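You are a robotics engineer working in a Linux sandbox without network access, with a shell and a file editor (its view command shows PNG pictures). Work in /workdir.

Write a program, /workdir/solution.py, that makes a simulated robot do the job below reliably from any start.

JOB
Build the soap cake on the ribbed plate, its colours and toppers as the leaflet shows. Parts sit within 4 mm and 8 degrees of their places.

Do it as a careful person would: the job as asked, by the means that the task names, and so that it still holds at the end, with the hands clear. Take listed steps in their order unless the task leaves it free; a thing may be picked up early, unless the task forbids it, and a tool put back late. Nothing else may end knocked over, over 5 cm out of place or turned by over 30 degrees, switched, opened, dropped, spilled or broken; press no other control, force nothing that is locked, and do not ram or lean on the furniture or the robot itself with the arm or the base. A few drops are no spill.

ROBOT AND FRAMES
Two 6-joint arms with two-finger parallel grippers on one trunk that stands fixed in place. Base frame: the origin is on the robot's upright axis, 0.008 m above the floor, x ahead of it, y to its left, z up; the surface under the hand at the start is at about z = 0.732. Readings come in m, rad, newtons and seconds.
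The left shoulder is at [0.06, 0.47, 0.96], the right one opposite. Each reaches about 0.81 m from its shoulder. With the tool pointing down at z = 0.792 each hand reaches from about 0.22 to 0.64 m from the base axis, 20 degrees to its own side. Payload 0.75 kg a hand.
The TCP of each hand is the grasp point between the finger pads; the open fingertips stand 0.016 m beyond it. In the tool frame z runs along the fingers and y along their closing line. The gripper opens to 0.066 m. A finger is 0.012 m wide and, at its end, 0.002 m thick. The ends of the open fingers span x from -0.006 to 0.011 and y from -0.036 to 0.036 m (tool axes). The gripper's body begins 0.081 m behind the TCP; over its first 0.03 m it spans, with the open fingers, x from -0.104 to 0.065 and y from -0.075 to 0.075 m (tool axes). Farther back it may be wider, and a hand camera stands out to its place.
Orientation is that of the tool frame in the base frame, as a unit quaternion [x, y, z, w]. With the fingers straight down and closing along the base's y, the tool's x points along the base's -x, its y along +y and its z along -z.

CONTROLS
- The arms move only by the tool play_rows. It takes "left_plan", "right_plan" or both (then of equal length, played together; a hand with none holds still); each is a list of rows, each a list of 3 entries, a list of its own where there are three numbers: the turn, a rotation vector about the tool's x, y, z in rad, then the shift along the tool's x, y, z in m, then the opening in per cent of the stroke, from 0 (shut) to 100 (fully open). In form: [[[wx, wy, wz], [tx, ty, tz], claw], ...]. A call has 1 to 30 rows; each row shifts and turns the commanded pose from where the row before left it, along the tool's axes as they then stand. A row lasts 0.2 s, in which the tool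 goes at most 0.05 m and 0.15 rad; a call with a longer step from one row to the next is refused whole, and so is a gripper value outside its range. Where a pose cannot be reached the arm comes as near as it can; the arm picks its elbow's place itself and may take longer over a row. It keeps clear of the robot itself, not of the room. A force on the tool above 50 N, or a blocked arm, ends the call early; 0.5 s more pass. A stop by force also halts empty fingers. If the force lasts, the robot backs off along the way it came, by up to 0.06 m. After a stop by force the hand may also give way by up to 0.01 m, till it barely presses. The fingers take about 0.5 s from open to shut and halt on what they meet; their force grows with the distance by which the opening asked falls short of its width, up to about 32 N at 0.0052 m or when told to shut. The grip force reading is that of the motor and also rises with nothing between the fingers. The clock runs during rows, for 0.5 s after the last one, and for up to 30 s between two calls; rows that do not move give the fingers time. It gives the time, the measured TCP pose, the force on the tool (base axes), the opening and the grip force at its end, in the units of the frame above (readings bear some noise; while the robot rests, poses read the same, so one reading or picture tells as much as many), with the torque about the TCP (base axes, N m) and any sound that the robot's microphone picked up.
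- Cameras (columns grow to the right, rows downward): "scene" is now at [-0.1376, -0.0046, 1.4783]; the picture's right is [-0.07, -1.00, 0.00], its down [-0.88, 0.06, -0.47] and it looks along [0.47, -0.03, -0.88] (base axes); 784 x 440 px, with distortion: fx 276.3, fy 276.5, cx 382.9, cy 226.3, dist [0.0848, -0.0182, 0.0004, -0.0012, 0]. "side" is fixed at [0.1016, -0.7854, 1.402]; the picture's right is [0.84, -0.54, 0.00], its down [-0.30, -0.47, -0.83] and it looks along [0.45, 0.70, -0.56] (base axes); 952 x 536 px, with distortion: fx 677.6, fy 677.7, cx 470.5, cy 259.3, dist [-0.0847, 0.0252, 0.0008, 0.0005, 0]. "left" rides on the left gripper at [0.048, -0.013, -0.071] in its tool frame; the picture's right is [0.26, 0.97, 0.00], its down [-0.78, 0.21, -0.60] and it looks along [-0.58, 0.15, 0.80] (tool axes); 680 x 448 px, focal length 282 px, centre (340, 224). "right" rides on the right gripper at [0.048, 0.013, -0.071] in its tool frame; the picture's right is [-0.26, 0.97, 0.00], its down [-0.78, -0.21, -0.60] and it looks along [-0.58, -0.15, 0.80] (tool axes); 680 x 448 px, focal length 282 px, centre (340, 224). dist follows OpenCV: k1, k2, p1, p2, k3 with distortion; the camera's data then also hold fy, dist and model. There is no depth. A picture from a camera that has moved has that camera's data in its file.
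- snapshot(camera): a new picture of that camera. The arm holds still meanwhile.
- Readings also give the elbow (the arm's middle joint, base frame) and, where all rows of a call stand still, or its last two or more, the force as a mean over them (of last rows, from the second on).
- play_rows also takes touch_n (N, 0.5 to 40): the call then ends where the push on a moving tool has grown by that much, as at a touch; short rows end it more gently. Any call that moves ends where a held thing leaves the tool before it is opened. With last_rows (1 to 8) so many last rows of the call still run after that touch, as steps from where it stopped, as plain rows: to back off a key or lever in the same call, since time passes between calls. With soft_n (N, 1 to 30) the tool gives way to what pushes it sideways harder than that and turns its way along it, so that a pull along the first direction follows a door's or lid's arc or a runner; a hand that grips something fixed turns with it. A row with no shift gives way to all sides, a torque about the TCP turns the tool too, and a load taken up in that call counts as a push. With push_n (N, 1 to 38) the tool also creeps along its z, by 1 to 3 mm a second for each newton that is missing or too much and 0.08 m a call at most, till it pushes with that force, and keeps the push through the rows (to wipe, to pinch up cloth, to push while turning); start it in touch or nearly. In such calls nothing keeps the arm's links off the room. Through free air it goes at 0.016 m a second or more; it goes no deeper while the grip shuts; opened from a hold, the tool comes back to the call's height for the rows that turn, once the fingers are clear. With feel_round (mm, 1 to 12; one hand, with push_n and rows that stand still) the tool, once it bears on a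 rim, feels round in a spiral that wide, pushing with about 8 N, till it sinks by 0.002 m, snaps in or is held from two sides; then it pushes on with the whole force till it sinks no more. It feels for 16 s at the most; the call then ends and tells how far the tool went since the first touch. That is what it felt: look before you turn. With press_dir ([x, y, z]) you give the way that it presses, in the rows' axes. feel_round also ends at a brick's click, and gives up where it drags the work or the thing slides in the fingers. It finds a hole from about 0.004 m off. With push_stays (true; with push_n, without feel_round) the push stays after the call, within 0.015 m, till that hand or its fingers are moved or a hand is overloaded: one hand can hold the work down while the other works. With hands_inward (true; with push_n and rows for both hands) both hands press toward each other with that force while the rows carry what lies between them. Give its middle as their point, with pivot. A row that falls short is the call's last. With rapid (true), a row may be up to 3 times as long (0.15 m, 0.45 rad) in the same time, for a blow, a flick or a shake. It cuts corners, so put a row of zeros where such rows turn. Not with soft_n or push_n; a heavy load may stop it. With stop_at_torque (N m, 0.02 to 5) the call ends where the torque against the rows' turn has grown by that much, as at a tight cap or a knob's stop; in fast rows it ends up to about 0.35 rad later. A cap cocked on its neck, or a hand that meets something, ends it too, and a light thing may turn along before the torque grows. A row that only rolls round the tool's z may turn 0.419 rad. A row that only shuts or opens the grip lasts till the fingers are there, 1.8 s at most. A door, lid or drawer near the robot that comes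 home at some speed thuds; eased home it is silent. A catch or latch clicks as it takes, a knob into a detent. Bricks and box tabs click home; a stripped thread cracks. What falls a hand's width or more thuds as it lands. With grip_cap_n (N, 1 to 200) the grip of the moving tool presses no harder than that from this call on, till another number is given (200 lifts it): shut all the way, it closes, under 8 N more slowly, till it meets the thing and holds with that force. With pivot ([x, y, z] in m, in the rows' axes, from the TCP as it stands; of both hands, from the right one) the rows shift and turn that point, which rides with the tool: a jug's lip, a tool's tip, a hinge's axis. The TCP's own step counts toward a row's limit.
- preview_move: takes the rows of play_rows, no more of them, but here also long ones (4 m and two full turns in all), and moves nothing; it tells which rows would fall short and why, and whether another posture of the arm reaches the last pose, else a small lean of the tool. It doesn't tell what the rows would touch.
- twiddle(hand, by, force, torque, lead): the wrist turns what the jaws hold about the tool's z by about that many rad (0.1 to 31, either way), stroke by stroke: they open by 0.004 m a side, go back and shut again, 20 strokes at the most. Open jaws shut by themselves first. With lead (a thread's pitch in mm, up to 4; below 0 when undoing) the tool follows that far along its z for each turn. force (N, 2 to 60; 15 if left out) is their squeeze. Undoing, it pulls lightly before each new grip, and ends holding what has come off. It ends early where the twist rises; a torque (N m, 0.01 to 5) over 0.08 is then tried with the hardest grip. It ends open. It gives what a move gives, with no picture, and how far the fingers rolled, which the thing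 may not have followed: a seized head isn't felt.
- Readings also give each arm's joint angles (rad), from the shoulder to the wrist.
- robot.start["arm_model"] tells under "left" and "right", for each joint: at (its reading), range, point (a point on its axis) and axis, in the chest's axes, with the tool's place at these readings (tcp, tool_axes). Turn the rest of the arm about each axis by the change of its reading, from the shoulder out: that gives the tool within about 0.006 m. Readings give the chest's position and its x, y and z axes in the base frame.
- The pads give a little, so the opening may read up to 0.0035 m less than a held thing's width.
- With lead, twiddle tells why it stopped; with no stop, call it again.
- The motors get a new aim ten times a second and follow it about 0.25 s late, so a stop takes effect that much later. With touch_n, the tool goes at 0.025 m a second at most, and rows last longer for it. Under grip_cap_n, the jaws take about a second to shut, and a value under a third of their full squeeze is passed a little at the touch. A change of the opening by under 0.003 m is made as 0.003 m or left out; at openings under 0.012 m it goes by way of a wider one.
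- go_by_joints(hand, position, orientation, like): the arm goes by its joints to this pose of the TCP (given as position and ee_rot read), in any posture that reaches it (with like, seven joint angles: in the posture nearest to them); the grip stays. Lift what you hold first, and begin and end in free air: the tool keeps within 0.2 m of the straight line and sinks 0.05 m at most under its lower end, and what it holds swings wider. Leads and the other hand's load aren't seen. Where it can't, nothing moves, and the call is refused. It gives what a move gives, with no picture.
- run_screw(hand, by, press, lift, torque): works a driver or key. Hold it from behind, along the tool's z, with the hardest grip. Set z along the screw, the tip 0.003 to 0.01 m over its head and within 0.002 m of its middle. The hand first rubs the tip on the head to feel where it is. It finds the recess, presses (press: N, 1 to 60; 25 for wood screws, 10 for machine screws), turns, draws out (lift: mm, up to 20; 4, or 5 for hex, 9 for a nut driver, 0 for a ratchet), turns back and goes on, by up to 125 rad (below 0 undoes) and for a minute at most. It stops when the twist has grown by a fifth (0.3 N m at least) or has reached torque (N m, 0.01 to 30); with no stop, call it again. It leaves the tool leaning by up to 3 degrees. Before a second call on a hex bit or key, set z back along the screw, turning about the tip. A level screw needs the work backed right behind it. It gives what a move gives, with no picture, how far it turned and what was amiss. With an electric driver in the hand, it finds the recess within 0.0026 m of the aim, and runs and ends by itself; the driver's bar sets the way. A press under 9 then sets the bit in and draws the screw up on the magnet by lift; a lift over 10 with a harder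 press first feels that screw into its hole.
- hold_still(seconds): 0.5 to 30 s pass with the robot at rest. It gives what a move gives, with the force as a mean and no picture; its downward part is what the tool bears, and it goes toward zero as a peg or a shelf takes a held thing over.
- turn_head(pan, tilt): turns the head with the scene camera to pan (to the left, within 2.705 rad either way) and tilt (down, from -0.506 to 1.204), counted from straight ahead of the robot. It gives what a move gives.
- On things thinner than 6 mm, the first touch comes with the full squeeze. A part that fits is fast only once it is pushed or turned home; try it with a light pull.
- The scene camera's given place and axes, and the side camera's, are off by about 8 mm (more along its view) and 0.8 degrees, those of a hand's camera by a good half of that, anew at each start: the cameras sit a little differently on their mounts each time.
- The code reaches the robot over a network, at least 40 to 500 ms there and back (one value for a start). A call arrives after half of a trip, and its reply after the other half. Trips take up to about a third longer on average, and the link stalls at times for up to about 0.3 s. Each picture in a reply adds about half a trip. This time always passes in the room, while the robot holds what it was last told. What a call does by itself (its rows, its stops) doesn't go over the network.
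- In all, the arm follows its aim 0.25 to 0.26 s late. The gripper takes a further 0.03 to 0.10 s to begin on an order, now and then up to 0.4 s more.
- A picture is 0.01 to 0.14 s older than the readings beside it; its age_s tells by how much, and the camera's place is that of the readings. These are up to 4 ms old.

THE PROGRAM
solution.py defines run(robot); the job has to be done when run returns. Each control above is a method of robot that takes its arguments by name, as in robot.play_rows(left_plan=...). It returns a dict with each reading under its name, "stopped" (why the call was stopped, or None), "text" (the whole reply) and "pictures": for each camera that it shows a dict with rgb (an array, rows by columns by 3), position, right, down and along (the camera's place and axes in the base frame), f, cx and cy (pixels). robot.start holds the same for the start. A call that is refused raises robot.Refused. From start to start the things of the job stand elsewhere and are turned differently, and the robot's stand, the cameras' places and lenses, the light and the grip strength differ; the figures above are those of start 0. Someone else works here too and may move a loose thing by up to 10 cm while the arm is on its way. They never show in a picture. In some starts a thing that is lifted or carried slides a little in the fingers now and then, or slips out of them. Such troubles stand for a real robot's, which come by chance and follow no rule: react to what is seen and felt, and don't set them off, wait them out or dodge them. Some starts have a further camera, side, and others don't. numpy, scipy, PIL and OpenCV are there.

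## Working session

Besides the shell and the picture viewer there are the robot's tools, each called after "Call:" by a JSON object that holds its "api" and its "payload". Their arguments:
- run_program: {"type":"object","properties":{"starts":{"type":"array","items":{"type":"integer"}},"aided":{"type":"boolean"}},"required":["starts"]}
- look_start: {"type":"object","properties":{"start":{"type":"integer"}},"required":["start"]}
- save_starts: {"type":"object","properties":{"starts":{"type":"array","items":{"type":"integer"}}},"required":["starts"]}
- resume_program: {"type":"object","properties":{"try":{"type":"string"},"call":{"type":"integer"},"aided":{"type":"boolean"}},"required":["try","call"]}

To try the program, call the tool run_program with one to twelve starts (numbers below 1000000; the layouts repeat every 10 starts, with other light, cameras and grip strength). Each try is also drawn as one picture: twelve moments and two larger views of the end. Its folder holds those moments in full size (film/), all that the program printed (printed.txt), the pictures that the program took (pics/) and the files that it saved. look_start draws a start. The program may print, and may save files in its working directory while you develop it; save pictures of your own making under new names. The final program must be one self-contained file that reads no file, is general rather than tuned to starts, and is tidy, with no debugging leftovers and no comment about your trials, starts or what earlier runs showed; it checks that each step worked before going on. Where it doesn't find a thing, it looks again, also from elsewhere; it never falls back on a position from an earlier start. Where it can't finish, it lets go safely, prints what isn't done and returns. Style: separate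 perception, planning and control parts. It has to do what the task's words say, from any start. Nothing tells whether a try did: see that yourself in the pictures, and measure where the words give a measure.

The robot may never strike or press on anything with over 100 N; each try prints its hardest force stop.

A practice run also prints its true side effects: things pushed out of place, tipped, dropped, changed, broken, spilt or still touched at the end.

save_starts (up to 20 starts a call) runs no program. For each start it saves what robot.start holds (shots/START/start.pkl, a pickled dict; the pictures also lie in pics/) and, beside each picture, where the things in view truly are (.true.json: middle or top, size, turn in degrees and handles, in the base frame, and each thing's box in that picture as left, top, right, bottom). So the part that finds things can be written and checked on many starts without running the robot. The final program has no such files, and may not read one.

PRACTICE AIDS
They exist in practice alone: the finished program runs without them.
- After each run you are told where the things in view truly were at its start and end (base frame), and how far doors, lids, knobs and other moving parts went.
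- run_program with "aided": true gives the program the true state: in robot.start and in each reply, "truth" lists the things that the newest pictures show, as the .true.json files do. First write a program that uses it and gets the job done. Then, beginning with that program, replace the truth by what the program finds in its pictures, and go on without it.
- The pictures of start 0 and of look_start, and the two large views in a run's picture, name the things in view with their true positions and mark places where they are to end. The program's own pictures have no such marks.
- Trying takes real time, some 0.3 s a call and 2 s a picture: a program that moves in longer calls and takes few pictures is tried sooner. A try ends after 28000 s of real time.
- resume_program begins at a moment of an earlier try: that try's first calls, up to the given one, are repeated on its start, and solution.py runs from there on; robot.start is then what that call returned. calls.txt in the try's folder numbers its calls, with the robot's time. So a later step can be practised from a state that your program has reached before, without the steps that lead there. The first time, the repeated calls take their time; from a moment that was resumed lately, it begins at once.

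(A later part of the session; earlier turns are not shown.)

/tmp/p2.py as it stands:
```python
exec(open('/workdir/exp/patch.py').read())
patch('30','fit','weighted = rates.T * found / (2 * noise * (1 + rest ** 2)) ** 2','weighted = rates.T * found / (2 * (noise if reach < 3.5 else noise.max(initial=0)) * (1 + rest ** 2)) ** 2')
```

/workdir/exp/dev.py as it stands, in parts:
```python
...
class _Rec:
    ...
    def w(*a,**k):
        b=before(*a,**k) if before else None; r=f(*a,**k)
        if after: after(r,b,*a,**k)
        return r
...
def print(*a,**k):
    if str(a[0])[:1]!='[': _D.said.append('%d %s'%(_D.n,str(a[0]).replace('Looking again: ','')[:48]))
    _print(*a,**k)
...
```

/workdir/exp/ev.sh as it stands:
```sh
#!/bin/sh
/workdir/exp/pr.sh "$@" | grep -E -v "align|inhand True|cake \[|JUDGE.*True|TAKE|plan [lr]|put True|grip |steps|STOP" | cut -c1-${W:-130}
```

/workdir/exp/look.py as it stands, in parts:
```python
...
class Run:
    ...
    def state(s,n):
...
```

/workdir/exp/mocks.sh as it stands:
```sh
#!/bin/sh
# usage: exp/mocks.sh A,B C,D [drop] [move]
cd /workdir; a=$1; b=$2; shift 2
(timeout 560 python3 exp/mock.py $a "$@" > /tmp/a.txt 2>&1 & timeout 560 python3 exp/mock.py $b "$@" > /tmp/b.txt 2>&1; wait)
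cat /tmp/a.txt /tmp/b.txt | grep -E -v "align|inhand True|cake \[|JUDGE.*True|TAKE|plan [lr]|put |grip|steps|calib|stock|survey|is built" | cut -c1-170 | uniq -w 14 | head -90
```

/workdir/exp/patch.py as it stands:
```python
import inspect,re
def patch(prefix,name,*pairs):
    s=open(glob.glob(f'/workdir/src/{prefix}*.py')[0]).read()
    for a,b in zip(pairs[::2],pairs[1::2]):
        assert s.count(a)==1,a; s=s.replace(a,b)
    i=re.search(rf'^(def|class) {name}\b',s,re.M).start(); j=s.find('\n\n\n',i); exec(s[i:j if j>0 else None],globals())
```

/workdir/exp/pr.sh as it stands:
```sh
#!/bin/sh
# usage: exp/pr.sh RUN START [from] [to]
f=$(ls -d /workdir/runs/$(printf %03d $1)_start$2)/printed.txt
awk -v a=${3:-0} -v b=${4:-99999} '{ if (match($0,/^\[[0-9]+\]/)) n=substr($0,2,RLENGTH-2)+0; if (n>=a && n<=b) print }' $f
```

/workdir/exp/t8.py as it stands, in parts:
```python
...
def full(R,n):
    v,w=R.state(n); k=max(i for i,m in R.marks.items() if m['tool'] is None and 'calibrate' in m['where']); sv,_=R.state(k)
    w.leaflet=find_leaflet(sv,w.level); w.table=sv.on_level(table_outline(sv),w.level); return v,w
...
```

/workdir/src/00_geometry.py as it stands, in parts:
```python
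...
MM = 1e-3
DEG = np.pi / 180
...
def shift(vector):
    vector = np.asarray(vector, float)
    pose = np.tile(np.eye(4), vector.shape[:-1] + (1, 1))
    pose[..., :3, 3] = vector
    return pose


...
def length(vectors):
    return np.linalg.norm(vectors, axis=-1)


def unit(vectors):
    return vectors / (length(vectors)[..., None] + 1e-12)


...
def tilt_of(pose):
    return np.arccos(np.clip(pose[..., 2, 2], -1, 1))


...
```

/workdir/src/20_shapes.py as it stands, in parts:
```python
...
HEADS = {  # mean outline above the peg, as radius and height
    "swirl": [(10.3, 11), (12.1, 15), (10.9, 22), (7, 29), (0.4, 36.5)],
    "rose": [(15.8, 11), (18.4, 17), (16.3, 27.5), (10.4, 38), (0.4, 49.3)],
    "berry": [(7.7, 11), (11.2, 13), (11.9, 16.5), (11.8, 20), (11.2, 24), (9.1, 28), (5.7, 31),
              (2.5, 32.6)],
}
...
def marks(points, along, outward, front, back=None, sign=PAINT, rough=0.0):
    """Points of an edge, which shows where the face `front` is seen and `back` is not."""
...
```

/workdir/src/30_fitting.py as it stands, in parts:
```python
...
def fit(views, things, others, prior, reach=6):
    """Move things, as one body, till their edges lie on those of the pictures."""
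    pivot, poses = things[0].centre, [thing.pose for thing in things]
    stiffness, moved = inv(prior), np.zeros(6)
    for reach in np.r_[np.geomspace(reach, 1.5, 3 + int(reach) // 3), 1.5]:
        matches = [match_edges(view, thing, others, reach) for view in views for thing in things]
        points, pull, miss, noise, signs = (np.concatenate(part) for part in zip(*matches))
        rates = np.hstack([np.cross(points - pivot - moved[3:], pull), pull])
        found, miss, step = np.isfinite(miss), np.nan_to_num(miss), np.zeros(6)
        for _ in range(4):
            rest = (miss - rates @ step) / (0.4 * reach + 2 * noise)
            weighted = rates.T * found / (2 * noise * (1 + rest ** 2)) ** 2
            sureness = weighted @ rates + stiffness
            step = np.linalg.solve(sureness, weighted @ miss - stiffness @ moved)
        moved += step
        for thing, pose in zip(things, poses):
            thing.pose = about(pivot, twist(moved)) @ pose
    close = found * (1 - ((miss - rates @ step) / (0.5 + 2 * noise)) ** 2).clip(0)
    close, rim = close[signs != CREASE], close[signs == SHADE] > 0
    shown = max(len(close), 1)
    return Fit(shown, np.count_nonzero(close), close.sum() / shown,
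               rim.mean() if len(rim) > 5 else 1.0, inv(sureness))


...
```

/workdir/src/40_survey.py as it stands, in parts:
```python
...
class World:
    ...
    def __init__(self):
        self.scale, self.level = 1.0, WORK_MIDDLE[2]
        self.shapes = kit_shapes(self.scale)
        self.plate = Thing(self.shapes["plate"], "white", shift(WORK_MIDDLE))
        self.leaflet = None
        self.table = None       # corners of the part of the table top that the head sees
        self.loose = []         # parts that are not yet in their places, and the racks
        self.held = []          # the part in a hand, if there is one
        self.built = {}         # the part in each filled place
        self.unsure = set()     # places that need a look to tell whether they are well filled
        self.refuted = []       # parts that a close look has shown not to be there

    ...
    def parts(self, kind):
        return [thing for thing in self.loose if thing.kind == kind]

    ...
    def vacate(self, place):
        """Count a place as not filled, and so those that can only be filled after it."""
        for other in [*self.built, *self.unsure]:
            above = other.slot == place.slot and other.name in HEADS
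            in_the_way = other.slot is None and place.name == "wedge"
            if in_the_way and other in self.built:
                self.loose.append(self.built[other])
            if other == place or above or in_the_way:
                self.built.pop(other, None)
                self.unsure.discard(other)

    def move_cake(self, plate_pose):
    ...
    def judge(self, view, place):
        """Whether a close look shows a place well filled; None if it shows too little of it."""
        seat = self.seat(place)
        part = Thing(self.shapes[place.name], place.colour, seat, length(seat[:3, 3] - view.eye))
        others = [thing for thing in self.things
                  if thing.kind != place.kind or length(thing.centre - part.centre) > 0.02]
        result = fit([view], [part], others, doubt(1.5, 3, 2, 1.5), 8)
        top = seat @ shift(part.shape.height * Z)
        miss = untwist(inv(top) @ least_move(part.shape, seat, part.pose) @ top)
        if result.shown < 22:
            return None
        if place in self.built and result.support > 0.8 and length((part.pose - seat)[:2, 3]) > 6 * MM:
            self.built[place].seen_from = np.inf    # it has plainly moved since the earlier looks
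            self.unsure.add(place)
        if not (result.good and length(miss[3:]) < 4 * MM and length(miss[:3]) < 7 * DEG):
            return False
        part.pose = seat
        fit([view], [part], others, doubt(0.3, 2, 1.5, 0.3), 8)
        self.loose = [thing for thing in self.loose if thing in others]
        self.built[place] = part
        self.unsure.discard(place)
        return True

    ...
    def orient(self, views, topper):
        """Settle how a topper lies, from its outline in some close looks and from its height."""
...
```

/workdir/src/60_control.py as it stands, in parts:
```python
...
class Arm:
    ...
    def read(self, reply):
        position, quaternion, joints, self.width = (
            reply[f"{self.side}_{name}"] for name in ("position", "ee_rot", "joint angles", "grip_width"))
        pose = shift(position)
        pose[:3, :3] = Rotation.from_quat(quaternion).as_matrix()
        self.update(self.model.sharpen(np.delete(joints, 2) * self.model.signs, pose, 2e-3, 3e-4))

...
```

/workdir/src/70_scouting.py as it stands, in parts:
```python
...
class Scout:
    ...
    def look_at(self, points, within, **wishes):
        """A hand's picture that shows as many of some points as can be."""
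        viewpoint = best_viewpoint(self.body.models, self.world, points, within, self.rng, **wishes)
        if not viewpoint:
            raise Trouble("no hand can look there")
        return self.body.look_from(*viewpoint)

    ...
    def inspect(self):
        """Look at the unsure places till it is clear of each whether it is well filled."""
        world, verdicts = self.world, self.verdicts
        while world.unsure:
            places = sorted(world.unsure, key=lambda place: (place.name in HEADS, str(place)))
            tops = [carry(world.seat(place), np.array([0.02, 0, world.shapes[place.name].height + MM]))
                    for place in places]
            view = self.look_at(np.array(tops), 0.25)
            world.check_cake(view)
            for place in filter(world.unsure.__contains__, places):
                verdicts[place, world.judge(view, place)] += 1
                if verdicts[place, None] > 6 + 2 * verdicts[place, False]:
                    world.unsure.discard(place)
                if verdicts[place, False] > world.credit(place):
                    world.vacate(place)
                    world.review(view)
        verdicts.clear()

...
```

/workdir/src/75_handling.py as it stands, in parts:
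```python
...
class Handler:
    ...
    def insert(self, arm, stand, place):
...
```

```bash
cd /workdir && grep -l "orient" exp/*.py | xargs ls -t | head; cat exp/t8.py | head -30
```

```text
exp/mock.py
exp/k5.py
exp/k3.py
exp/k2.py
exp/k1.py
exp/h6.py
exp/base.py
exec(open('/workdir/exp/look.py').read().split("\nif __name__")[0])
def full(R,n):
    v,w=R.state(n); k=max(i for i,m in R.marks.items() if m['tool'] is None and 'calibrate' in m['where']); sv,_=R.state(k)
    w.leaflet=find_leaflet(sv,w.level); w.table=sv.on_level(table_outline(sv),w.level); return v,w
if __name__=='__main__':
  ims=[]
  for name,n,c in[('14:25',440,(.721,.207,.758)),('14:25',504,(.721,.207,.758)),('14:25',504,(.77,.17,.758)),('18:8',1083,(.577,.038,.811)),('18:8',1106,(.635,-.063,.762)),('18:8',1118,(.578,.039,.811)),('18:8',1118,(.565,.095,.811)),('18:8',1083,(.565,.095,.811)),('18:8',1106,(.635,-.13,.762))]:
    v,w=full(Run(name),n); p=Thing(w.shapes['swirl'],'white',shift(c-w.shapes['swirl'].centre))
    try: f=w.find_again([v],p); print(name,n,f.centre,tilt_of(f.pose)/DEG)
    except Trouble as e: print(name,n,e)
```

```bash
cd /workdir && cat exp/k5.py | head -30; cat > exp/v4.py <<'E'
# replay orient for lying toppers; compare with the pose measured in the hand afterwards
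exec(open('/workdir/exp/t8.py').read().split("\nif __name__")[0])
import os
if os.environ.get('PATCH'): exec(open(os.environ['PATCH']).read())
out=[]
for name in sys.argv[1:]:
    R=Run(name); N=sorted(R.marks); base=None
    for i,n in enumerate(N[:-3]):
        W=[R.marks[m]['where'] for m in N[i:i+4]]
        if not(W[0].endswith('take/look_from') and W[1].endswith('close_in') and W[2].endswith('close_in') and W[3].endswith('lift')): continue
        H=[t for t in R.marks[N[i+3]]['things'] if t[3]=='held']
        if not H or H[0][0] not in HEADS or tilt_of(H[0][2])<30*DEG: continue
        base=base or full(R,n)[1]
        V=[R.state(m)[0] for m in N[i:i+3]]; w=R.state(N[i+2])[1]; w.table=base.table
        t=min(w.parts(H[0][1::-1]),key=lambda t:length(t.centre-V[2].fingers[0].pose[:3,3])); t.seen_from=.15; P=t.pose; e=[]
        for j in(1,2):
            t.pose=shift([2*MM,-2*MM,0])@P; w.orient(V[:j],t); e.append(np.arccos(min(1,t.pose[:3,2]@P[:3,2]))/DEG)
        out.append(e)
        if max(e)>20: print(name,n,t.shape.name,np.round(e),round(tilt_of(P)/DEG))
out=np.array(out); print(len(out),np.median(out,0),(out>20).sum(0))
E
cat > exp/v4.sh <<'E'
(python3 exp/v4.py 17:0 17:7 17:8 17:9 20:41 20:46 > /tmp/a.txt 2>&1 & python3 exp/v4.py 18:0 18:7 18:8 18:9 20:47 >/tmp/b.txt 2>&1; wait); cat /tmp/a.txt /tmp/b.txt
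E
time sh exp/v4.sh; PATCH=/tmp/p2.py sh exp/v4.sh
```

```text
import sys; a=sys.argv; sys.argv=a[:1]
exec(open('/workdir/exp/look.py').read().split("\nif __name")[0])
_s=slide; _f=fit; L=[]
def fit(V,T,*x,**k):
    r=_f(V,T,*x,**k); L.append([T[0],r.closeness,len(V),0]); return r
def slide(*x,**k):
    r=_s(*x,**k); L[-1][3]+=r[1]/L[-1][2]; return r
R=Run(a[1]); ims=[]
for g in a[2:]:
    S=[R.state(int(m)) for m in g.split(',')]; v,w=S[-1]; V=[s[0] for s in S]; t=min(w.loose,key=lambda t:length(t.centre-carry(v.fingers[0].pose,PAD))); t.seen_from=.15; L.clear(); w.orient(V,t)
    gap=lambda l:l[0].corners[:,2].min()-w.level
    for l in [L[0]]+sorted(L,key=lambda l:-l[1]/2-l[3]+12*abs(gap(l)))[:2]:
        print(g,'tilt %d close %.2f cover %.2f gap %.1f'%(tilt_of(l[0].pose)/DEG,l[1],l[3],gap(l)*1e3),l[0].centre); ims.append(draw(v,[l[0]],w.others(t),k=2,crop=100))
mont(ims,'view/a.png',6,1)
17:9 1466 rose [147. 159.] 120
84 [3.144 1.947] [1 1]
18:0 1052 swirl [43. 39.] 32
46 [4.072 3.162] [1 1]
17:9 1466 rose [51. 33.] 120
84 [2.792 2.236] [1 1]
18:0 1052 swirl [43. 40.] 32
46 [5.52  3.988] [1 1]
real	3m1.466s
user	4m36.006s
sys	0m1.330s
```

```bash
cd /workdir && cat src/50_planning.py
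```

```text
# =============================================================================
# Planning: places, grasps and clearances
# =============================================================================

RELAY_COST = 6.0        # of setting a part down on the way and taking it anew


def socket_depth(place, world):
    """How far a part goes down from where it could first catch on an edge."""
    depths = {"wedge": PLATE["rim"] - PLATE["floor"], "core": WEDGE["height"]}
    return depths.get(place.name, PEG["height"]) * world.scale * MM


@cache
def hand_points():
    """Points on the shut hand, the way each moves as it opens, and the room each should have."""
    def grid(*spans):
        return np.array(list(product(*(np.linspace(*span) for span in spans)))) * MM

    blade, root = finger_solids(0)[:2]
    up = np.r_[np.linspace(0, 0.45, 10), 0.6, 0.8][:, None, None]
    finger = np.vstack([*(blade.corners[:4] * (1 - up) + blade.corners[4:] * up), root.corners,
                        grid((-10, 10, 2), (40, 40, 1), (-40, -40, 1))])
    body = np.vstack([grid((40, 68, 3), (-28, 28, 4), (-90, -60, 2)),         # camera
                      grid((-25, 25, 3), (-75, 75, 7), (-68, -68, 1)),        # rail
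                      grid((-110, -45, 4), (-25, 25, 3), (-76, -76, 1)),      # bracket
                      grid((-110, -110, 1), (-25, 25, 2), (-135, -105, 2)),
                      *(ring(6) * 0.045 + z * Z for z in (-0.14, -0.2))])     # wrist
    points = np.vstack([finger, finger * [1, -1, 1], body])
    opens = np.outer(np.repeat([0.5, -0.5, 0], [len(finger), len(finger), len(body)]), Y)
    return points, opens, np.interp(PAD[2] - points[:, 2], [0.015, 0.075], [0.5 * MM, 6 * MM])


def gaps(points, things, level):
    """Distance of points from the table and from things, as far as that is small."""
    flat = points.reshape(-1, 3)
    gap = np.minimum(flat[:, 2] - level, 0.03)
    for thing in [*things, PLATFORM]:
        corners = thing.corners
        near = np.flatnonzero(flat[:, 2] < corners[:, 2].max() + 0.03)
        near = near[((flat[near] > corners.min(0) - 0.03) & (flat[near] < corners.max(0) + 0.03)).all(1)]
        gap[near] = np.minimum(gap[near], thing.distance(flat[near]))
    return gap.reshape(points.shape[:-1])


def spare_room(tools, openings, things, level, load=()):
    """For each tool pose, the hand's least distance from anything, beyond what it needs."""
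    points, opens, needed = hand_points()
    points = points + opens * np.reshape(openings, (-1, 1, 1))
    turned, places = np.swapaxes(tools[:, :3, :3], 1, 2), tools[:, None, :3, 3]
    room = (gaps(points @ turned + places, things, level) - needed).min(1)
    return np.minimum(room, gaps(load @ turned + places, things, level).min(1)) if len(load) else room


def room_over_table(tools, openings, level):
    points, opens, needed = hand_points()
    heights = tools[:, 2, :3] @ points.T + np.outer(tools[:, 2, 1] * openings, opens[:, 1])
    return (heights - needed).min(1) + tools[:, 2, 3] - level


def tightness(room):
    """The cost of having little room to spare."""
    return np.where(room < -2 * MM, np.inf, 2 * (1 - room / (5 * MM)).clip(0) ** 2 + 8 * (room < 0))


def posture_cost(q):
    """How awkward postures are; infinite for those that the arm cannot take."""
    shoulder, elbow, forearm, wrist, roll = np.moveaxis(q[..., 1:], -1, 0)
    cost = ((0.8 - elbow).clip(0) / 0.3) ** 2 + ((0.55 - wrist).clip(0) / 0.2) ** 2
    cost += 0.15 * forearm ** 2 + 0.05 * roll ** 2 + ((wrist - 1.7).clip(0) / 0.3) ** 2
    folded = (wrist > 1.55) & (np.abs(roll) > 2.2)
    cost += ((shoulder - 1.13).clip(0) / 0.04) ** 2
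    margin = np.array([0.06, 0, 0.06, 0.06, 0.04, 0.06])
    within = ((q > JOINT_MIN + margin) & (q < JOINT_MAX - margin)).all(-1)
    return np.where(within & ~folded, cost, np.inf)


@dataclass(eq=False)
class Grasp:
    pose: np.ndarray        # of the tool, in the part's frame
    width: float
    family: tuple           # grasps of one family differ only by their lean
    lean: int               # degrees from the part's axis; positive puts the camera low
    skew: int               # degrees by which the part tips as the closing fingers square it
    cost: float

    @property
    def doubtful(self):
        return self.cost > 30


def make_grasp(family, tip, bearing, width, lean, cost, skew=0, beyond=0):
    pose = about(tip, turn(2, bearing) @ turn(0, skew * DEG)) @ tool_pose(tip, 0, lean * DEG)
    return Grasp(pose @ shift(beyond * Z), width, (family, bearing), lean, skew, cost)


def topper_grasps(shape, size):
    """Across the widest part of the head; at the end of the arm's reach, just short of that."""
    radius, height = max(HEADS[shape.name])
    tip, radius = (19 if shape.name == "berry" else height) * size * Z, radius * size
    for lean in (*range(-170, 181, 10), 45, 54):
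        yield make_grasp("full", tip, 0, 2 * radius, lean, 0, beyond=3 * MM)
    for lean, (short, cost) in product((45, 48, 51, 54, 56), ((-0.08, 10), (0.1, 40), (0.25, 60))):
        yield make_grasp(f"{short} short", tip, 0, 2 * radius * (1 - short ** 2 / 3), lean, cost,
                         beyond=-short * radius)


def core_grasps(shape, size):
    for lean in range(-170, 181, 10):
        tip = shape.centre + (shape.height / 2 - 9 * MM) * np.cos(lean * DEG) * Z
        yield make_grasp("full", tip, 0, 2 * CORE["radius"] * size, lean, lean_cost(lean))


def wedge_grasps(shape, size):
    """Between two points of the wedge's plan: end to end is best, the others give a longer reach."""
    inner, outer = (np.array([WEDGE["inner"], WEDGE["outer"]]) - WEDGE["hole_at"])[:, None] * size * X
    widest = shape.corners[shape.corners[:, 1].argsort()[[0, -1]]] * [1, 1, 0]
    chords = [("full", inner, outer, 0), ("corners", *widest, 12)]
    for face in shape.undersides[2:4]:
        far = shape.corners[np.argmin(shape.corners @ face)] * [1, 1, 0]
        chords.append(("side", far, far + face * np.ptp(shape.corners @ face), 1.5))
    for (name, one, other, cost), way, lean in product(chords, (1, -1), range(-170, 181, 10)):
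        bearing, width = heading(other - one) + way * np.pi / 2, length(other - one)
        heights = {name: shape.height / 2 + 7 * size * np.cos(lean * DEG)}
        if abs(lean) <= 50:
            heights[f"high {name}"] = shape.height - 9 * MM
        for family, height in heights.items():
            for skew in range(-15, 16, 5) if family == "full" and abs(lean) <= 30 else (0,):
                yield make_grasp(family, (one + other) / 2 + height * Z, bearing, width, lean,
                                 cost + lean_cost(lean) + (skew / 4) ** 2 + (family != name), skew)


def lean_cost(lean):
    return (np.sin((lean - 10) * DEG) / 0.6) ** 2


def grasps_of(shape, scale):
    maker = {"wedge": wedge_grasps, "core": core_grasps}.get(shape.name, topper_grasps)
    return list(maker(shape, scale * MM))


def squared(grasps):
    """For each grasp, the number of the one without skew that it becomes."""
    numbers = {(grasp.family, grasp.lean): n for n, grasp in enumerate(grasps) if not grasp.skew}
    return np.array([numbers[grasp.family, grasp.lean] if grasp.skew else n
                     for n, grasp in enumerate(grasps)])


def adopt_grasp(grasps, shape, in_hand):
    """The grasp most like the way a part sits in the hand; it is made to match if it is far off."""
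    axes = slice(0, 3) if shape.period else slice(2, 3)
    unlike = [np.linalg.norm(grasp.pose[axes, :3] - in_hand[:3, axes].T) + abs(grasp.skew)
              + 10 * length(inv(grasp.pose)[:3, 3] - in_hand[:3, 3]) for grasp in grasps]
    number = np.argmin(unlike)
    if unlike[number] > 0.15:
        slip = inv(grasps[number].pose @ in_hand)
        for grasp in compress(grasps, squared(grasps) == number):
            grasp.pose = slip @ grasp.pose
    return number


def holding(shape, pose, in_hand, like):
    """The tool pose, as much like another as it can be, that holds a shape in a pose."""
    return least_move(shape, like @ in_hand, pose) @ like


def opening_for(width, taking):
    return np.minimum(width + (18 if taking else 8) * MM, STROKE)


# =============================================================================
# Planning: which hand takes a part how, and where it sets it down
# =============================================================================

@dataclass
class Stand:
    """A hand at a part, to take it or to set it down."""
    side: str
    grasp: Grasp
    tool: np.ndarray
    q: np.ndarray
    cost: float


class Stands:
    """All the ways in which either hand can hold a part that is in one of some poses."""

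    def __init__(self, models, shape, grasps, poses, level, taking):
        spins = turn(2, np.arange(0, 1 if shape.period else 360, 5 if len(poses) == 1 else 15) * DEG)
        holds = spins[:, None] @ np.array([grasp.pose for grasp in grasps])
        slopes = np.einsum("pi,sgij->psgj", poses[:, 2, :3], holds[..., :3, 1:3])
        flattest = -0.3 if shape.name in HEADS and not taking else -0.55
        pose, spin, grasp = np.nonzero((slopes[..., 1] < flattest) & (np.abs(slopes[..., 0]) < 0.4))
        tools = poses[pose] @ holds[spin, grasp]
        q = np.array([model.postures(tools) for model in models])
        cost = posture_cost(q) + np.array([each.cost for each in grasps])[grasp] / 2
        cost += (0.8 + tools[:, 2, 2]).clip(0) * 8 + 10 * tools[:, 2, 1] ** 2
        self.arm, kept = np.nonzero(np.isfinite(cost))
        self.pose, self.grasp, self.tool = pose[kept], grasp[kept], tools[kept]
        self.q, self.effort = q[self.arm, kept], cost[self.arm, kept]
        self.hold = self.arm * len(grasps) + squared(grasps)[self.grasp]
        self.opening = opening_for(np.array([each.width for each in grasps]), taking)[self.grasp]
        self.cost = self.effort + tightness(room_over_table(self.tool, self.opening, level))
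        self.unchecked = np.isfinite(self.cost)

    def check(self, chosen, things, level):
        """Count in the things round the chosen ones; tells whether that was still to do."""
        chosen = np.flatnonzero(chosen & self.unchecked)
        room = spare_room(self.tool[chosen], self.opening[chosen], things, level)
        self.cost[chosen] = self.effort[chosen] + tightness(room)
        self.unchecked[chosen] = False
        return len(chosen) > 0


def least(count, index, values):
    result = np.full(count, np.inf)
    np.minimum.at(result, index, values)
    return result


class Transfer:
    """The cheapest chain of grasps that brings a part to its seat, by way of the table if need be.

    With no seat, the part is only to be put aside on a roomy spot.
    """

    def __init__(self, models, world, thing, seat, shunned=(), in_hand=None):
        self.models, self.world, self.thing, self.shunned = models, world, thing, shunned
        self.others, self.aside = world.others(thing), seat is None
        self.grasps = grasps_of(thing.shape, world.scale)
        self.held = None if in_hand is None else adopt_grasp(self.grasps, thing.shape, in_hand)
        self.holds = len(models) * len(self.grasps)
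        self.leans = np.array([grasp.lean for grasp in self.grasps])
        self.goal = self.stands(np.zeros((0, 4, 4)) if self.aside else seat[None], taking=False)
        self.goal.check(True, self.others, world.level)
        if thing.shape.name in HEADS:       # the camera has to look in under the head at the peg
            self.goal.cost += (30 - self.leans[self.goal.grasp]).clip(0) * 0.2
            self.tipping, self.slanting = self.misfits({}), self.misfits({10: 2})
        else:
            self.tipping, self.slanting = self.misfits({10: 2.5, 20: 5}), self.misfits({})
        self.finish = (least(self.holds, self.goal.hold, self.goal.cost) + self.slanting).min(1)

    def misfits(self, costs):
        """Cost of holding a part one way and letting it go as if held so many degrees otherwise."""
        families = [grasp.family for grasp in self.grasps]
        family = np.array([families.index(each) for each in families])
        apart = np.abs(wrap(self.leans - self.leans[:, None], 360))
        table = np.select([apart == angle for angle in (0, *costs)], [0, *costs.values()], np.inf)
        alike = np.kron(np.eye(len(self.models)), family == family[:, None]) > 0
        return np.where(alike, np.tile(table, (len(self.models),) * 2), np.inf)

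    def stands(self, poses, taking):
        stands = Stands(self.models, self.thing.shape, self.grasps, poses, self.world.level, taking)
        for side, q in self.shunned:
            same_arm = stands.arm == [model.side for model in self.models].index(side)
            alike = same_arm & (np.abs(stands.q - q).max(1, initial=0) < 0.15)
            stands.effort[alike] += 3
            stands.cost[alike] += 3
        return stands

    @cached_property
    def relay_poses(self):
        """Ways to lie on free spots of the table, and what speaks against each."""
        world, shape = self.world, self.thing.shape
        spots = world.table_spots(0.02)
        reach = np.array([length((spots - model.shoulder)[:, :2]) for model in self.models])
        room = np.min([other.distance(spots + 8 * MM * Z) for other in [*self.others, PLATFORM]], 0)
        cost = ((shape.radius + (0.1 if self.aside else 0.04) - room).clip(0) / 0.025) ** 2
        cost += 2 * length(spots - self.thing.centre) + 2 * length(spots - world.plate.centre)
        cost[(room < 0.9 * shape.radius + 0.006) | (reach.min(0) > 0.66)] = np.inf
        rank = cost + 8 * (reach.max(0) - 0.6).clip(0, 0.15)
        rests = np.concatenate(shape.rests(16))
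        tilts = (tilt_of(rests) / DEG).round()
        unsteady = np.array([tilt and LYING.get(shape.name, {}).get(tilt, 1) for tilt in tilts])
        poses, costs = [np.zeros((0, 4, 4))], [[]]
        while len(poses) <= 14 and np.isfinite(rank.min()):
            best = rank.argmin()
            poses.append(shift(spots[best]) @ rests)
            costs.append(cost[best] + unsteady)
            rank[length(spots - spots[best]) < 0.07] = np.inf
        return np.concatenate(poses), np.concatenate(costs)

    @cached_property
    def relay(self):
        return self.stands(self.relay_poses[0], taking=True)

    def chain(self, first):
        """The best hold to begin with, given what each costs; its total; the first relay stand."""
        direct = first + self.finish
        if direct.min() <= first.min() + RELAY_COST + 2:
            return direct.argmin(), direct.min(), None
        relay, spot_costs = self.relay, self.relay_poses[1]
        while True:
            holding, layers = self.finish, []
            for _ in range(3):
                lying = least(len(spot_costs), relay.pose, relay.cost + holding[relay.hold])
                if self.aside:
                    lying[:] = 0
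                putting = relay.cost + (lying + spot_costs)[relay.pose] + RELAY_COST
                layers.append((holding, putting))
                holding = np.minimum(holding, (least(self.holds, relay.hold, putting)
                                               + self.tipping).min(1))
            total, start = (first + holding).min(), (first + holding).argmin()
            hold, stops = start, []
            for fewer, putting in reversed(layers):
                if holding[hold] < fewer[hold]:
                    stops.append((putting + self.tipping[hold, relay.hold]).argmin())
                    there = relay.pose == relay.pose[stops[-1]]
                    hold = relay.hold[there][(relay.cost + fewer[relay.hold])[there].argmin()]
                holding = fewer
            if not relay.check(np.isin(relay.pose, relay.pose[stops]), self.others, self.world.level):
                return start, total, stops[0] if stops else None

    def stand(self, stands, index, hold, cost):
        return Stand(self.models[stands.arm[index]].side, self.grasps[hold % len(self.grasps)],
                     stands.tool[index], stands.q[index], cost)

    def ways_to_take(self, thing):
        start = self.stands(thing.pose[None], taking=True)
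        start.check(True, self.world.others(thing), self.world.level)
        return start, least(self.holds, start.hold, start.cost)

    def take(self):
        """How to take the part from where it lies; None if no chain leads on from there."""
        start, costs = self.ways_to_take(self.thing)
        hold, total, _ = self.chain(costs)
        if np.isinf(total):
            return None
        return self.stand(start, np.where(start.hold == hold, start.cost, np.inf).argmin(), hold, total)

    def put(self, side):
        """Where to take the held part next, and whether that is its seat."""
        first = np.full(self.holds, np.inf)
        arm = [model.side for model in self.models].index(side)
        first[arm * len(self.grasps) + self.held] = 0
        hold, total, stop = self.chain(first)
        if np.isinf(total):
            return None, False
        if stop is not None:
            return self.stand(self.relay, stop, hold, total), False
        index = (self.goal.cost + self.slanting[hold, self.goal.hold]).argmin()
        return self.stand(self.goal, index, hold, total), True


def taking_cost(models, world, part):
    grasps = grasps_of(part.shape, world.scale)
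    stands = Stands(models, part.shape, grasps, part.pose[None], world.level, taking=True)
    stands.check(stands.cost < 15, [thing for thing in world.things if thing.kind != part.kind
                                    or thing in world.cake], world.level)
    return stands.cost.min(initial=30)


def stages(world, steps):
    """The table as it is, and as it will be after each of the steps that are still to do."""
    yield world
    for step in steps:
        added = {place: Thing(world.shapes[place.name], place.colour, world.seat(place))
                 for place in step if place not in world.built}
        if added:
            world = copy(world)
            world.built = {**world.built, **added}
            world.loose = [thing for thing in world.loose if thing.kind != step[0].kind]
            yield world


def parts_to_rescue(models, world, steps):
    """The parts for later steps that the growing cake may cut off, and that are best fetched now."""
    tables = list(stages(world, steps))
    for part in tables[1].loose:
        turn_over = next((n for n, table in enumerate(tables) if part not in table.loose), 0)
        away = min((part.centre - model.shoulder for model in models), key=length) * [1, 1, 0]
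        if turn_over and length(away) > 0.64:
            unsure = part.seen_from > 0.3
            probe = replace(part, pose=shift(unit(away) * (0.015 if unsure else 0.003)) @ part.pose)
            last = taking_cost(models, tables[turn_over], probe)
            if last > 9:
                now, *later = (taking_cost(models, table, probe) for table in tables[:turn_over])
                if unsure or now < min(last - 5, *later) + 0.5:
                    yield part


def release_pose(place, world):
    """Where a part is let go: toppers drop the last bit, so the fingers stay off the cake."""
    return world.seat(place) @ shift((3 * MM if place.name in HEADS else 0) * Z)


def entering(place, world, slant, height):
    """The pose of a part on its way into its place, clear of the core or of its hole's rim."""
    lip = socket_depth(place, world)
    if place.name == "wedge":
        aside = np.interp(height + 2 * slant[2, 3], [0, lip], [1.5 * MM, 0.4 * MM]) * X
    else:
        aside = slant[:3, 2] * [1, 1, 0] * min(height - lip, 0) / 2
    return world.seat(place) @ shift(aside + height * Z) @ slant


def pair_up(models, world, parts, places):
    """Parts with places, in the pairing that needs the fewest relays, the hardest place first."""
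    parts = list(filter(world.on_cake, parts)) or parts
    transfers = [Transfer(models, world, parts[0], release_pose(place, world)) for place in places]
    takes = [transfers[0].ways_to_take(part)[1] for part in parts]
    costs = np.array([[min((take + transfer.finish).min(), 3 * RELAY_COST)
                       for transfer in transfers] for take in takes])
    pairs = sorted(zip(*linear_sum_assignment(costs)), key=lambda pair: -transfers[pair[1]].finish.min())
    return [(parts[i], places[j]) for i, j in pairs]


# =============================================================================
# Planning: making room
# =============================================================================

SHOVE = 0.022           # how far one stroke of the fingertips moves a thing


def things_in_the_way(models, world, part, place):
    """The loose things without which a part could be brought to its place; racks only if need be."""
    for staying in (RACKS, []):
        bare = copy(world)
        bare.loose = [thing for thing in world.loose if thing is part or thing.shape.name in staying]
        transfer = Transfer(models, bare, part, release_pose(place, world))
        take = transfer.take()
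        if take and not (take.grasp.doubtful and staying):
            tools = np.array([take.tool, transfer.goal.tool[transfer.goal.cost.argmin()]])
            openings = [opening_for(take.grasp.width, taking) for taking in (True, False)]
            return [thing for thing in world.loose
                    if thing not in bare.loose and spare_room(tools, openings, [thing], 0).min() < 0]
    return []


def stretch(models, point):
    """How far the nearer arm has to reach out for a point."""
    return min(length((point - model.shoulder)[:2]) for model in models)


def strokes_on_part(models, world, part):
    """Start, end and cost of fingertip strokes that push a part to where it has more room."""
    others, (low, high) = [*world.others(part), PLATFORM], np.percentile(part.corners[:, 2], [0, 100])
    for way in ring(16):
        swept = part.corners + np.outer([0.4, 0.8, 1.2], SHOVE * way)[:, None] + 2 * MM * Z
        goal = part.centre + SHOVE * way
        if (gaps(swept, others, world.level).min() > -2 * MM
                and stretch(models, goal) < max(stretch(models, part.centre), 0.7)):
            cost = 100 * length(goal - 0.4 * X) - 300 * min(0.07, *(other.distance(goal) for other in others))
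            back = (part.centre + way * ((part.corners - part.centre) @ way).min()) * [1, 1, 0]
            for height, run_up in product(((low + high) / 2, high - 5 * MM), (0, 0.008, 0.016, 0.026)):
                yield back + height * Z - run_up * way, back + height * Z + SHOVE * way, cost + 40 * height


def strokes_on_rack(models, world, rack, part):
    """The same for strokes that nudge the end of a rack aside, so that a hand gets at a part."""
    half_length, half_width, _ = rack.shape.corners.max(0)
    end = np.clip(carry(inv(rack.pose), part.centre)[0], -half_length, half_length) * rack.pose[:3, 0]
    for way, distance in product((rack.pose[:3, 1], -rack.pose[:3, 1]), (SHOVE, 1.6 * SHOVE)):
        nudged, after = replace(rack, pose=shift(distance * way) @ rack.pose), copy(world)
        after.loose = [nudged if thing is rack else thing for thing in world.loose]
        cost = taking_cost(models, after, part) - 10 * distance
        if cost < 14.5 and all(nudged.distance(other.corners).min() > 0 for other in world.others(rack)):
            for share in (0.85, 0.6, 0.35):
                back = rack.centre + share * end - half_width * way
                yield back - 0.012 * way, back + (0.5 + share / 2) * distance * way, cost - 3 * share


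def strokes_on_plate(models, world, place):
    """The same for strokes that draw the plate by its rim, so that a place comes nearer."""
    for slot in set(range(8)) - {filled.slot for filled in world.built}:
        way = world.plate.pose[:3, :3] @ ring(8)[slot]
        rim = world.plate.pose[:3, 3] + (PLATE["rim_in"] * way + (PLATE["floor"] + 2) * Z) * world.scale * MM
        cost = 300 * stretch(models, world.seat(place)[:3, 3] + SHOVE * way)
        yield rim - 0.012 * way, rim + (SHOVE - 0.005) * way, cost


def best_shove(models, world, moved, strokes):
    """The arm, its posture and the tool's first and last pose for the best of some strokes."""
    best, best_cost = None, np.inf
    ends, costs = np.swapaxes([stroke[:2] for stroke in strokes], 0, 1), [stroke[2] for stroke in strokes]
    staying = [thing for thing in world.things if thing not in moved]
    for model, aside, lean, roll in product(models, (0, -40, 40), (0, 20, 40, 50), (0, -90, 90)):
        bearing = heading(moved[0].centre - model.shoulder) + aside * DEG
        tools = tool_pose(ends, bearing, lean * DEG, roll * DEG)
        q = model.postures(tools)
        room = np.minimum(spare_room(tools[0], 0, world.things, world.level),
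                          spare_room(tools[1], 0, staying, world.level))
        cost = costs + posture_cost(q).max(0) + np.where(room < -MM, np.inf, (1 - room / 0.003).clip(0))
        if cost.min() < best_cost:
            best, best_cost = (model.side, q[0, cost.argmin()], *tools[:, cost.argmin()]), cost.min()
    return best


# =============================================================================
# Planning: viewpoints and routes
# =============================================================================

def backed(tool, distance):
    """A tool pose drawn back and up, so that its camera still sees where it was."""
    return shift(distance * unit(Z - tool[:3, 2])) @ tool


def lookout(model, world, stand, part, opening):
    """A posture drawn back from a grasp, with room for the hand and a full view of the part."""
    def worth(q):
        camera = Camera(model.camera(q))
        room = spare_room(model.tool(q)[None], opening, world.things, world.level)[0]
        return min(room, 0.015) / 0.01 + camera.frames(camera.project(part.corners), 25).mean()

    tools = [shift(up * MM * Z) @ stand.tool @ shift((aside * X - back * Z) * MM)
             for aside in (0, 20, 40) for up, back in ((5, 70), (20, 60), (40, 40), (70, 20))]
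    return max((model.solve(tool, stand.q) for tool in tools), key=worth)


def viewpoints(model, world, targets, distances, rng, leans=(0, 45)):
    """Safe postures, chosen by chance, from which the hand's camera looks at one of the targets."""
    count = 1500
    tools = tool_pose(PAD, rng.uniform(-np.pi, np.pi, count), rng.uniform(*leans, count) * DEG,
                      rng.normal(0, 1.2, count))
    rays = unit(np.outer(rng.uniform(-0.35, -0.2, count), X) + 0.15 * model.outward * Y + Z)
    aims = tools @ shift(model.mount[:3, 3] + rays * rng.uniform(*distances, (count, 1)))
    tools = shift(rng.choice(targets, count) - aims[:, :3, 3]) @ tools
    q = model.postures(tools)
    easy = np.flatnonzero(posture_cost(q) < 1)[:300]
    return q[easy[spare_room(tools[easy], STROKE, world.things, world.level + 0.075) > 0.02]]


def varied_viewpoints(model, world, count, rng):
    """Postures that look at the plate and differ as much as they can, in a short tour."""
    q = viewpoints(model, world, [world.plate.centre], (0.21, 0.36), rng)
    chosen = [q[0]] if len(q) else []
    while 0 < len(chosen) < count:
        apart = length((q[:, None] - chosen) * [4, 3, 3, 1.5, 2, 1]).min(1)
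        chosen.append(q[apart.argmax()])
    return sorted(chosen, key=lambda posture: posture[5] + posture[3])


def best_viewpoint(models, world, points, within, rng, weights=1.0, leans=(0, 45), earlier=None):
    """The arm and posture that see the most of some points from near, and across an earlier view."""
    best, best_worth = None, 0
    for model in models:
        for q in viewpoints(model, world, points, (0.6 * within, 0.9 * within), rng, leans)[:40]:
            camera = Camera(model.camera(q), fingers=Thing(OPEN_FINGERS, "white", model.tool(q)))
            seen = length(points - camera.eye) < within
            seen[seen] = camera.shows(points[seen], world.things, -MM)
            anew = length(np.cross(unit(points - camera.eye), unit(points - earlier.eye))) if earlier else 1
            worth = (weights * seen * anew).sum() * (1 - 0.1 * posture_cost(q))
            if worth > best_worth:
                best, best_worth = (model.side, q), worth
    return best


def route(model, start, goal, opening, things, level, load=()):
    """Postures from one to another, arching up and drawing in as far as is needed to stay clear."""
    share = np.linspace(0, 1, 25)[:, None]
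    bump, tries = np.sin(np.pi * share) ** 0.7, []
    for lift, draw in ((0, 0), (0.05, 0), (0.12, 0), (0.22, 0), (0.15, 0.2), (0.25, 0.45), (0.4, 0.6)):
        path = start + (goal - start) * share + bump * [0, -lift - draw, 1.3 * draw, 0, 0, 0]
        tools = np.array([model.tool(q) for q in path])
        room = spare_room(tools, opening, things, level + 0.04, load)
        short = np.minimum(0.015, np.linspace(room[0], room[-1], len(room))) - room
        stride = np.clip(0.14 // (np.abs(np.diff(path, axis=0)).sum(1).mean() + 1e-6), 1, 4)
        tries.append((short.max(), path[int(stride)::int(stride)]))
        if short.max() < 2 * MM:
            break
    return min(tries, key=lambda pair: pair[0])[1]
```

```bash
cd /workdir && python3 - <<'E'
import sys; sys.path.insert(0,'/workdir/exp'); from ed import *
sub('30','''        for _ in range(4):
            rest = (miss - rates @ step) / (0.4 * reach + 2 * noise)
            weighted = rates.T * found / (2 * noise * (1 + rest ** 2)) ** 2
''','''        spread = noise if reach < 3.5 else noise.max(initial=0)     # fine detail only counts at the end
        for _ in range(4):
            rest = (miss - rates @ step) / (0.4 * reach + 2 * noise)
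            weighted = rates.T * found / (2 * spread * (1 + rest ** 2)) ** 2
''')
sub('40','''        self.refuted = []  ''','''        self.glimpses = {}      # for each topper, the first look that showed it in its place
        self.refuted = []  ''',
'''                self.built.pop(other, None)
''','''                self.built.pop(other, None)
                self.glimpses.pop(other, None)
''',
'''            return False
        part.pose = seat
''','''            return False
        if place.name in HEADS:     # from one side alone, a topper beside its hole can look the same
            first = self.glimpses.setdefault(place, view)
            if unit(first.eye - part.centre) @ unit(view.eye - part.centre) > np.cos(25 * DEG):
                return None
        part.pose = seat
''')
sub('70','view = self.look_at(np.array(tops), 0.25)','view = self.look_at(np.array(tops), 0.25, earlier=world.glimpses.get(places[0]))')
E
exp/mocks.sh 2 8; for s in 43 45 46 47 49; do echo == $s; exp/ev.sh 20 $s | grep -v "calib\|stock\|^ *$" | head -12; done
```

```text
   ** fell ('yellow', 'wedge') [ 0.658 -0.092  0.763] 90.0
[281]   JUDGE wedge 0 False [ 0.1  0.4  0.   0.9 -0.6 -0.2] sup 0.10 49
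[283]   JUDGE wedge 0 False [ 0.3 -0.7  0.7 -2.3 -2.4 -2.1] sup 0.14 56
Looking again: the cake is not where it was, or not as it was.
[296]   JUDGE wedge 0 False [ 0.1 -1.2  2.2 -0.6 -2.5 -1.8] sup 0.16 55
[298]   JUDGE wedge 0 False [-0.  -0.1 -0.   1.  -0.3  0.4] sup 0.16 85
[298]   plan None
[303]   plan None
[303] SHOVE ('yellow', 'wedge') [ 0.655 -0.086  0.765] ('right', array([ 0.65,  1.07,  0.79, -0.07,  0.52,  0.19]), array([ 0.015, -0.035,  0.   ]))
Looking again: the wedge had to be pushed a little.
[317]   plan None
[320]   plan None
[320] SHOVE ('yellow', 'wedge') [ 0.666 -0.112  0.765] ('right', array([ 0.47,  1.11,  0.78,  0.11,  0.49, -0.06]), array([-0.027,  0.027,  0.   ]))
Looking again: the wedge had to be pushed a little.
[330]   plan None
[333]   plan None
[333] SHOVE ('yellow', 'wedge') [ 0.648 -0.093  0.764] ('right', array([0.58, 1.14, 0.66, 0.02, 0.59, 0.07]), array([-0.02 , -0.008,  0.   ]))
Looking again: the wedge had to be pushed a little.
[346]   plan None
[349]   plan None
[349] SHOVE ('yellow', 'wedge') [ 0.646 -0.093  0.765] ('right', array([0.58, 1.12, 0.69, 0.02, 0.58, 0.07]), array([-0.02 , -0.008,  0.   ]))
Looking again: the wedge had to be pushed a little.
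[365]   plan None
[368]   plan None
[368] SHOVE ('yellow', 'wedge') [ 0.643 -0.096  0.765] ('right', array([ 0.6 ,  1.14,  0.66, -0.01,  0.59,  0.1 ]), array([-0.016, -0.016,  0.   ]))
Looking again: the wedge had to be pushed a little.
[378]   plan None
[381]   plan None
[381] SHOVE ('yellow', 'wedge') [ 0.643 -0.094  0.764] ('right', array([ 0.6 ,  1.13,  0.67, -0.  ,  0.58,  1.67]), array([-0.016, -0.016,  0.   ]))
Looking again: the wedge had to be pushed a little.
[395]   plan None
[398]   plan None
[398] SHOVE ('yellow', 'wedge') [ 0.643 -0.096  0.765] ('right', array([0.58, 1.1 , 0.73, 0.02, 0.55, 0.07]), array([-0.02 , -0.008,  0.   ]))
Looking again: the wedge had to be pushed a little.
[409]   plan None
[412]   plan None
[412] SHOVE ('yellow', 'wedge') [ 0.64  -0.095  0.765] ('right', array([ 0.6 ,  1.12,  0.68, -0.01,  0.58,  0.1 ]), array([-0.016, -0.016,  0.   ]))
Looking again: the wedge had to be pushed a little.
[426]   plan None
[429]   plan None
[429] SHOVE ('yellow', 'wedge') [ 0.64  -0.097  0.765] ('right', array([ 0.6 ,  1.12,  0.69, -0.01,  0.57,  0.1 ]), array([-0.016, -0.016,  0.   ]))
Looking again: the wedge had to be pushed a little.
[440]   plan None
[443]   plan None
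[443] SHOVE ('yellow', 'wedge') [ 0.64  -0.097  0.765] ('right', array([ 0.6 ,  1.12,  0.69, -0.01,  0.57,  0.1 ]), array([-0.016, -0.016,  0.   ]))
Looking again: the wedge had to be pushed a little.
[455]   plan None
[458]   plan None
[458] SHOVE ('yellow', 'wedge') [ 0.64  -0.097  0.765] ('right', array([ 0.6 ,  1.12,  0.7 , -0.01,  0.57,  0.1 ]), array([-0.016, -0.016,  0.   ]))
Looking again: the wedge had to be pushed a little.
Stopping: there is no headway after many tries. Not done: the yellow wedge in slot 0, the yellow wedge in slot 4, the green wedge in slot 1, the green wedge in slot 5, th
[465] cpu 120
== start 2 seated 4 calls 466 snaps 109 126
[685] cpu 124
== start 8 seated 18 calls 686 snaps 196 133
== 43
Looking again: the right arm was stopped: stopped in row 8 (right hand): the held thing left the tool; the commanded pose is now t
[135] survey [ 0.489 -0.097  0.742] {'rack of 5': 1, 'rack of 4': 1, 'rose': 1, 'wedge': 7, 'core': 1, 'berry': 4, 'swirl': 4}
[205]   put False left famfull skew0 lean30 cost7.4 q[-1.05  0.95  1.06  0.51  1.35 -2.06]
The cake is built.
[680] cpu 138
128 the right arm was stopped: stopped in row 8 (rig | 678 The cake is built.  calls 680
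== 45
[311]   put False left famfull skew0 lean10 cost9.0 q[-0.77  0.64  1.59 -0.19  0.85  1.34]
Looking again: the right arm was stopped: stopped in row 6 (right hand): the arm was blocked; the commanded pose is now the measur
Looking again: the right arm was stopped: stopped in row 6 (right hand): the arm was blocked; the commanded pose is now the measur
[405] survey [ 0.497 -0.033  0.739] {'rack of 4': 1, 'berry': 4, 'swirl': 4, 'rack of 5': 1, 'rose': 1}
The cake is built.
[740] cpu 123
395 the right arm was stopped: stopped in row 6 (rig | 398 the right arm was stopped: stopped in row 6 (rig | 738 The cake is buil
== 46
Looking again: the right arm was stopped: stopped in row 7 (right hand): the held thing left the tool; the commanded pose is now t
[158] survey [0.525 0.183 0.744] {'rack of 5': 1, 'rack of 4': 1, 'rose': 1, 'wedge': 6, 'berry': 4, 'swirl': 4, 'core': 1}
[170]   put False right famfull skew0 lean10 cost8.2 q[ 0.94  0.73  1.4   0.08  0.87 -0.65]
[271]   put False right famfull skew0 lean10 cost7.1 q[ 0.79  0.88  1.1   0.13  1.09 -1.19]
[376]   put False right famfull skew0 lean30 cost7.8 q[ 1.2   0.91  1.15 -0.39  0.62  0.7 ]
[431]   put False right famfull skew0 lean40 cost7.7 q[ 1.15  1.06  0.84  0.15  0.55 -0.24]
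[604]   put False right famfull skew0 lean-10 cost7.2 q[ 0.84  1.03  0.87 -0.05  1.41  0.11]
[744]   put False left famfull skew0 lean90 cost14.4 q[-0.42  0.72  1.75  1.2   0.77 -2.18]
The cake is built.
[803] cpu 160
152 the right arm was stopped: stopped in row 7 (rig | 801 The cake is built.  calls 803
== 47
Looking again: the fingers do not get round the wedge.
[109] survey [0.435 0.025 0.733] {'rack of 5': 1, 'rack of 4': 1, 'wedge': 8, 'rose': 1, 'core': 1, 'berry': 4, 'swirl': 4}
[332]   put False left famside skew0 lean20 cost8.2 q[-0.6   0.84  1.26  0.36  0.73 -0.71]
[606]   put False right famfull skew0 lean100 cost11.4 q[ 0.24  0.75  1.63  0.89  0.82 -1.94]
[635]   put False right famfull skew0 lean-100 cost11.1 q[ 0.73  0.7   1.78 -0.71  1.04 -0.72]
The cake is built.
[798] cpu 195
104 the fingers do not get round the wedge. | 796 The cake is built.  calls 798
== 49
Looking again: the right arm was stopped: stopped in row 10 (right hand): the held thing left the tool; the commanded pose is now 
[147] survey [ 0.483 -0.012  0.747] {'rack of 5': 1, 'rack of 4': 1, 'rose': 1, 'wedge': 7, 'core': 1, 'berry': 4, 'swirl': 4}
Looking again: the left arm was stopped: stopped in row 7 (left hand): the held thing left the tool; the commanded pose is now the
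[648] survey [ 0.475 -0.012  0.746] {'rack of 4': 1, 'rack of 5': 1, 'rose': 1}
[669]   put False left famfull skew0 lean90 cost14.2 q[-0.72  0.88  1.37  0.89  1.07 -2.02]
The cake is built.
[744] cpu 148
140 the right arm was stopped: stopped in row 10 (ri | 641 the left arm was stopped: stopped in row 7 (left | 742 The cake is buil
```

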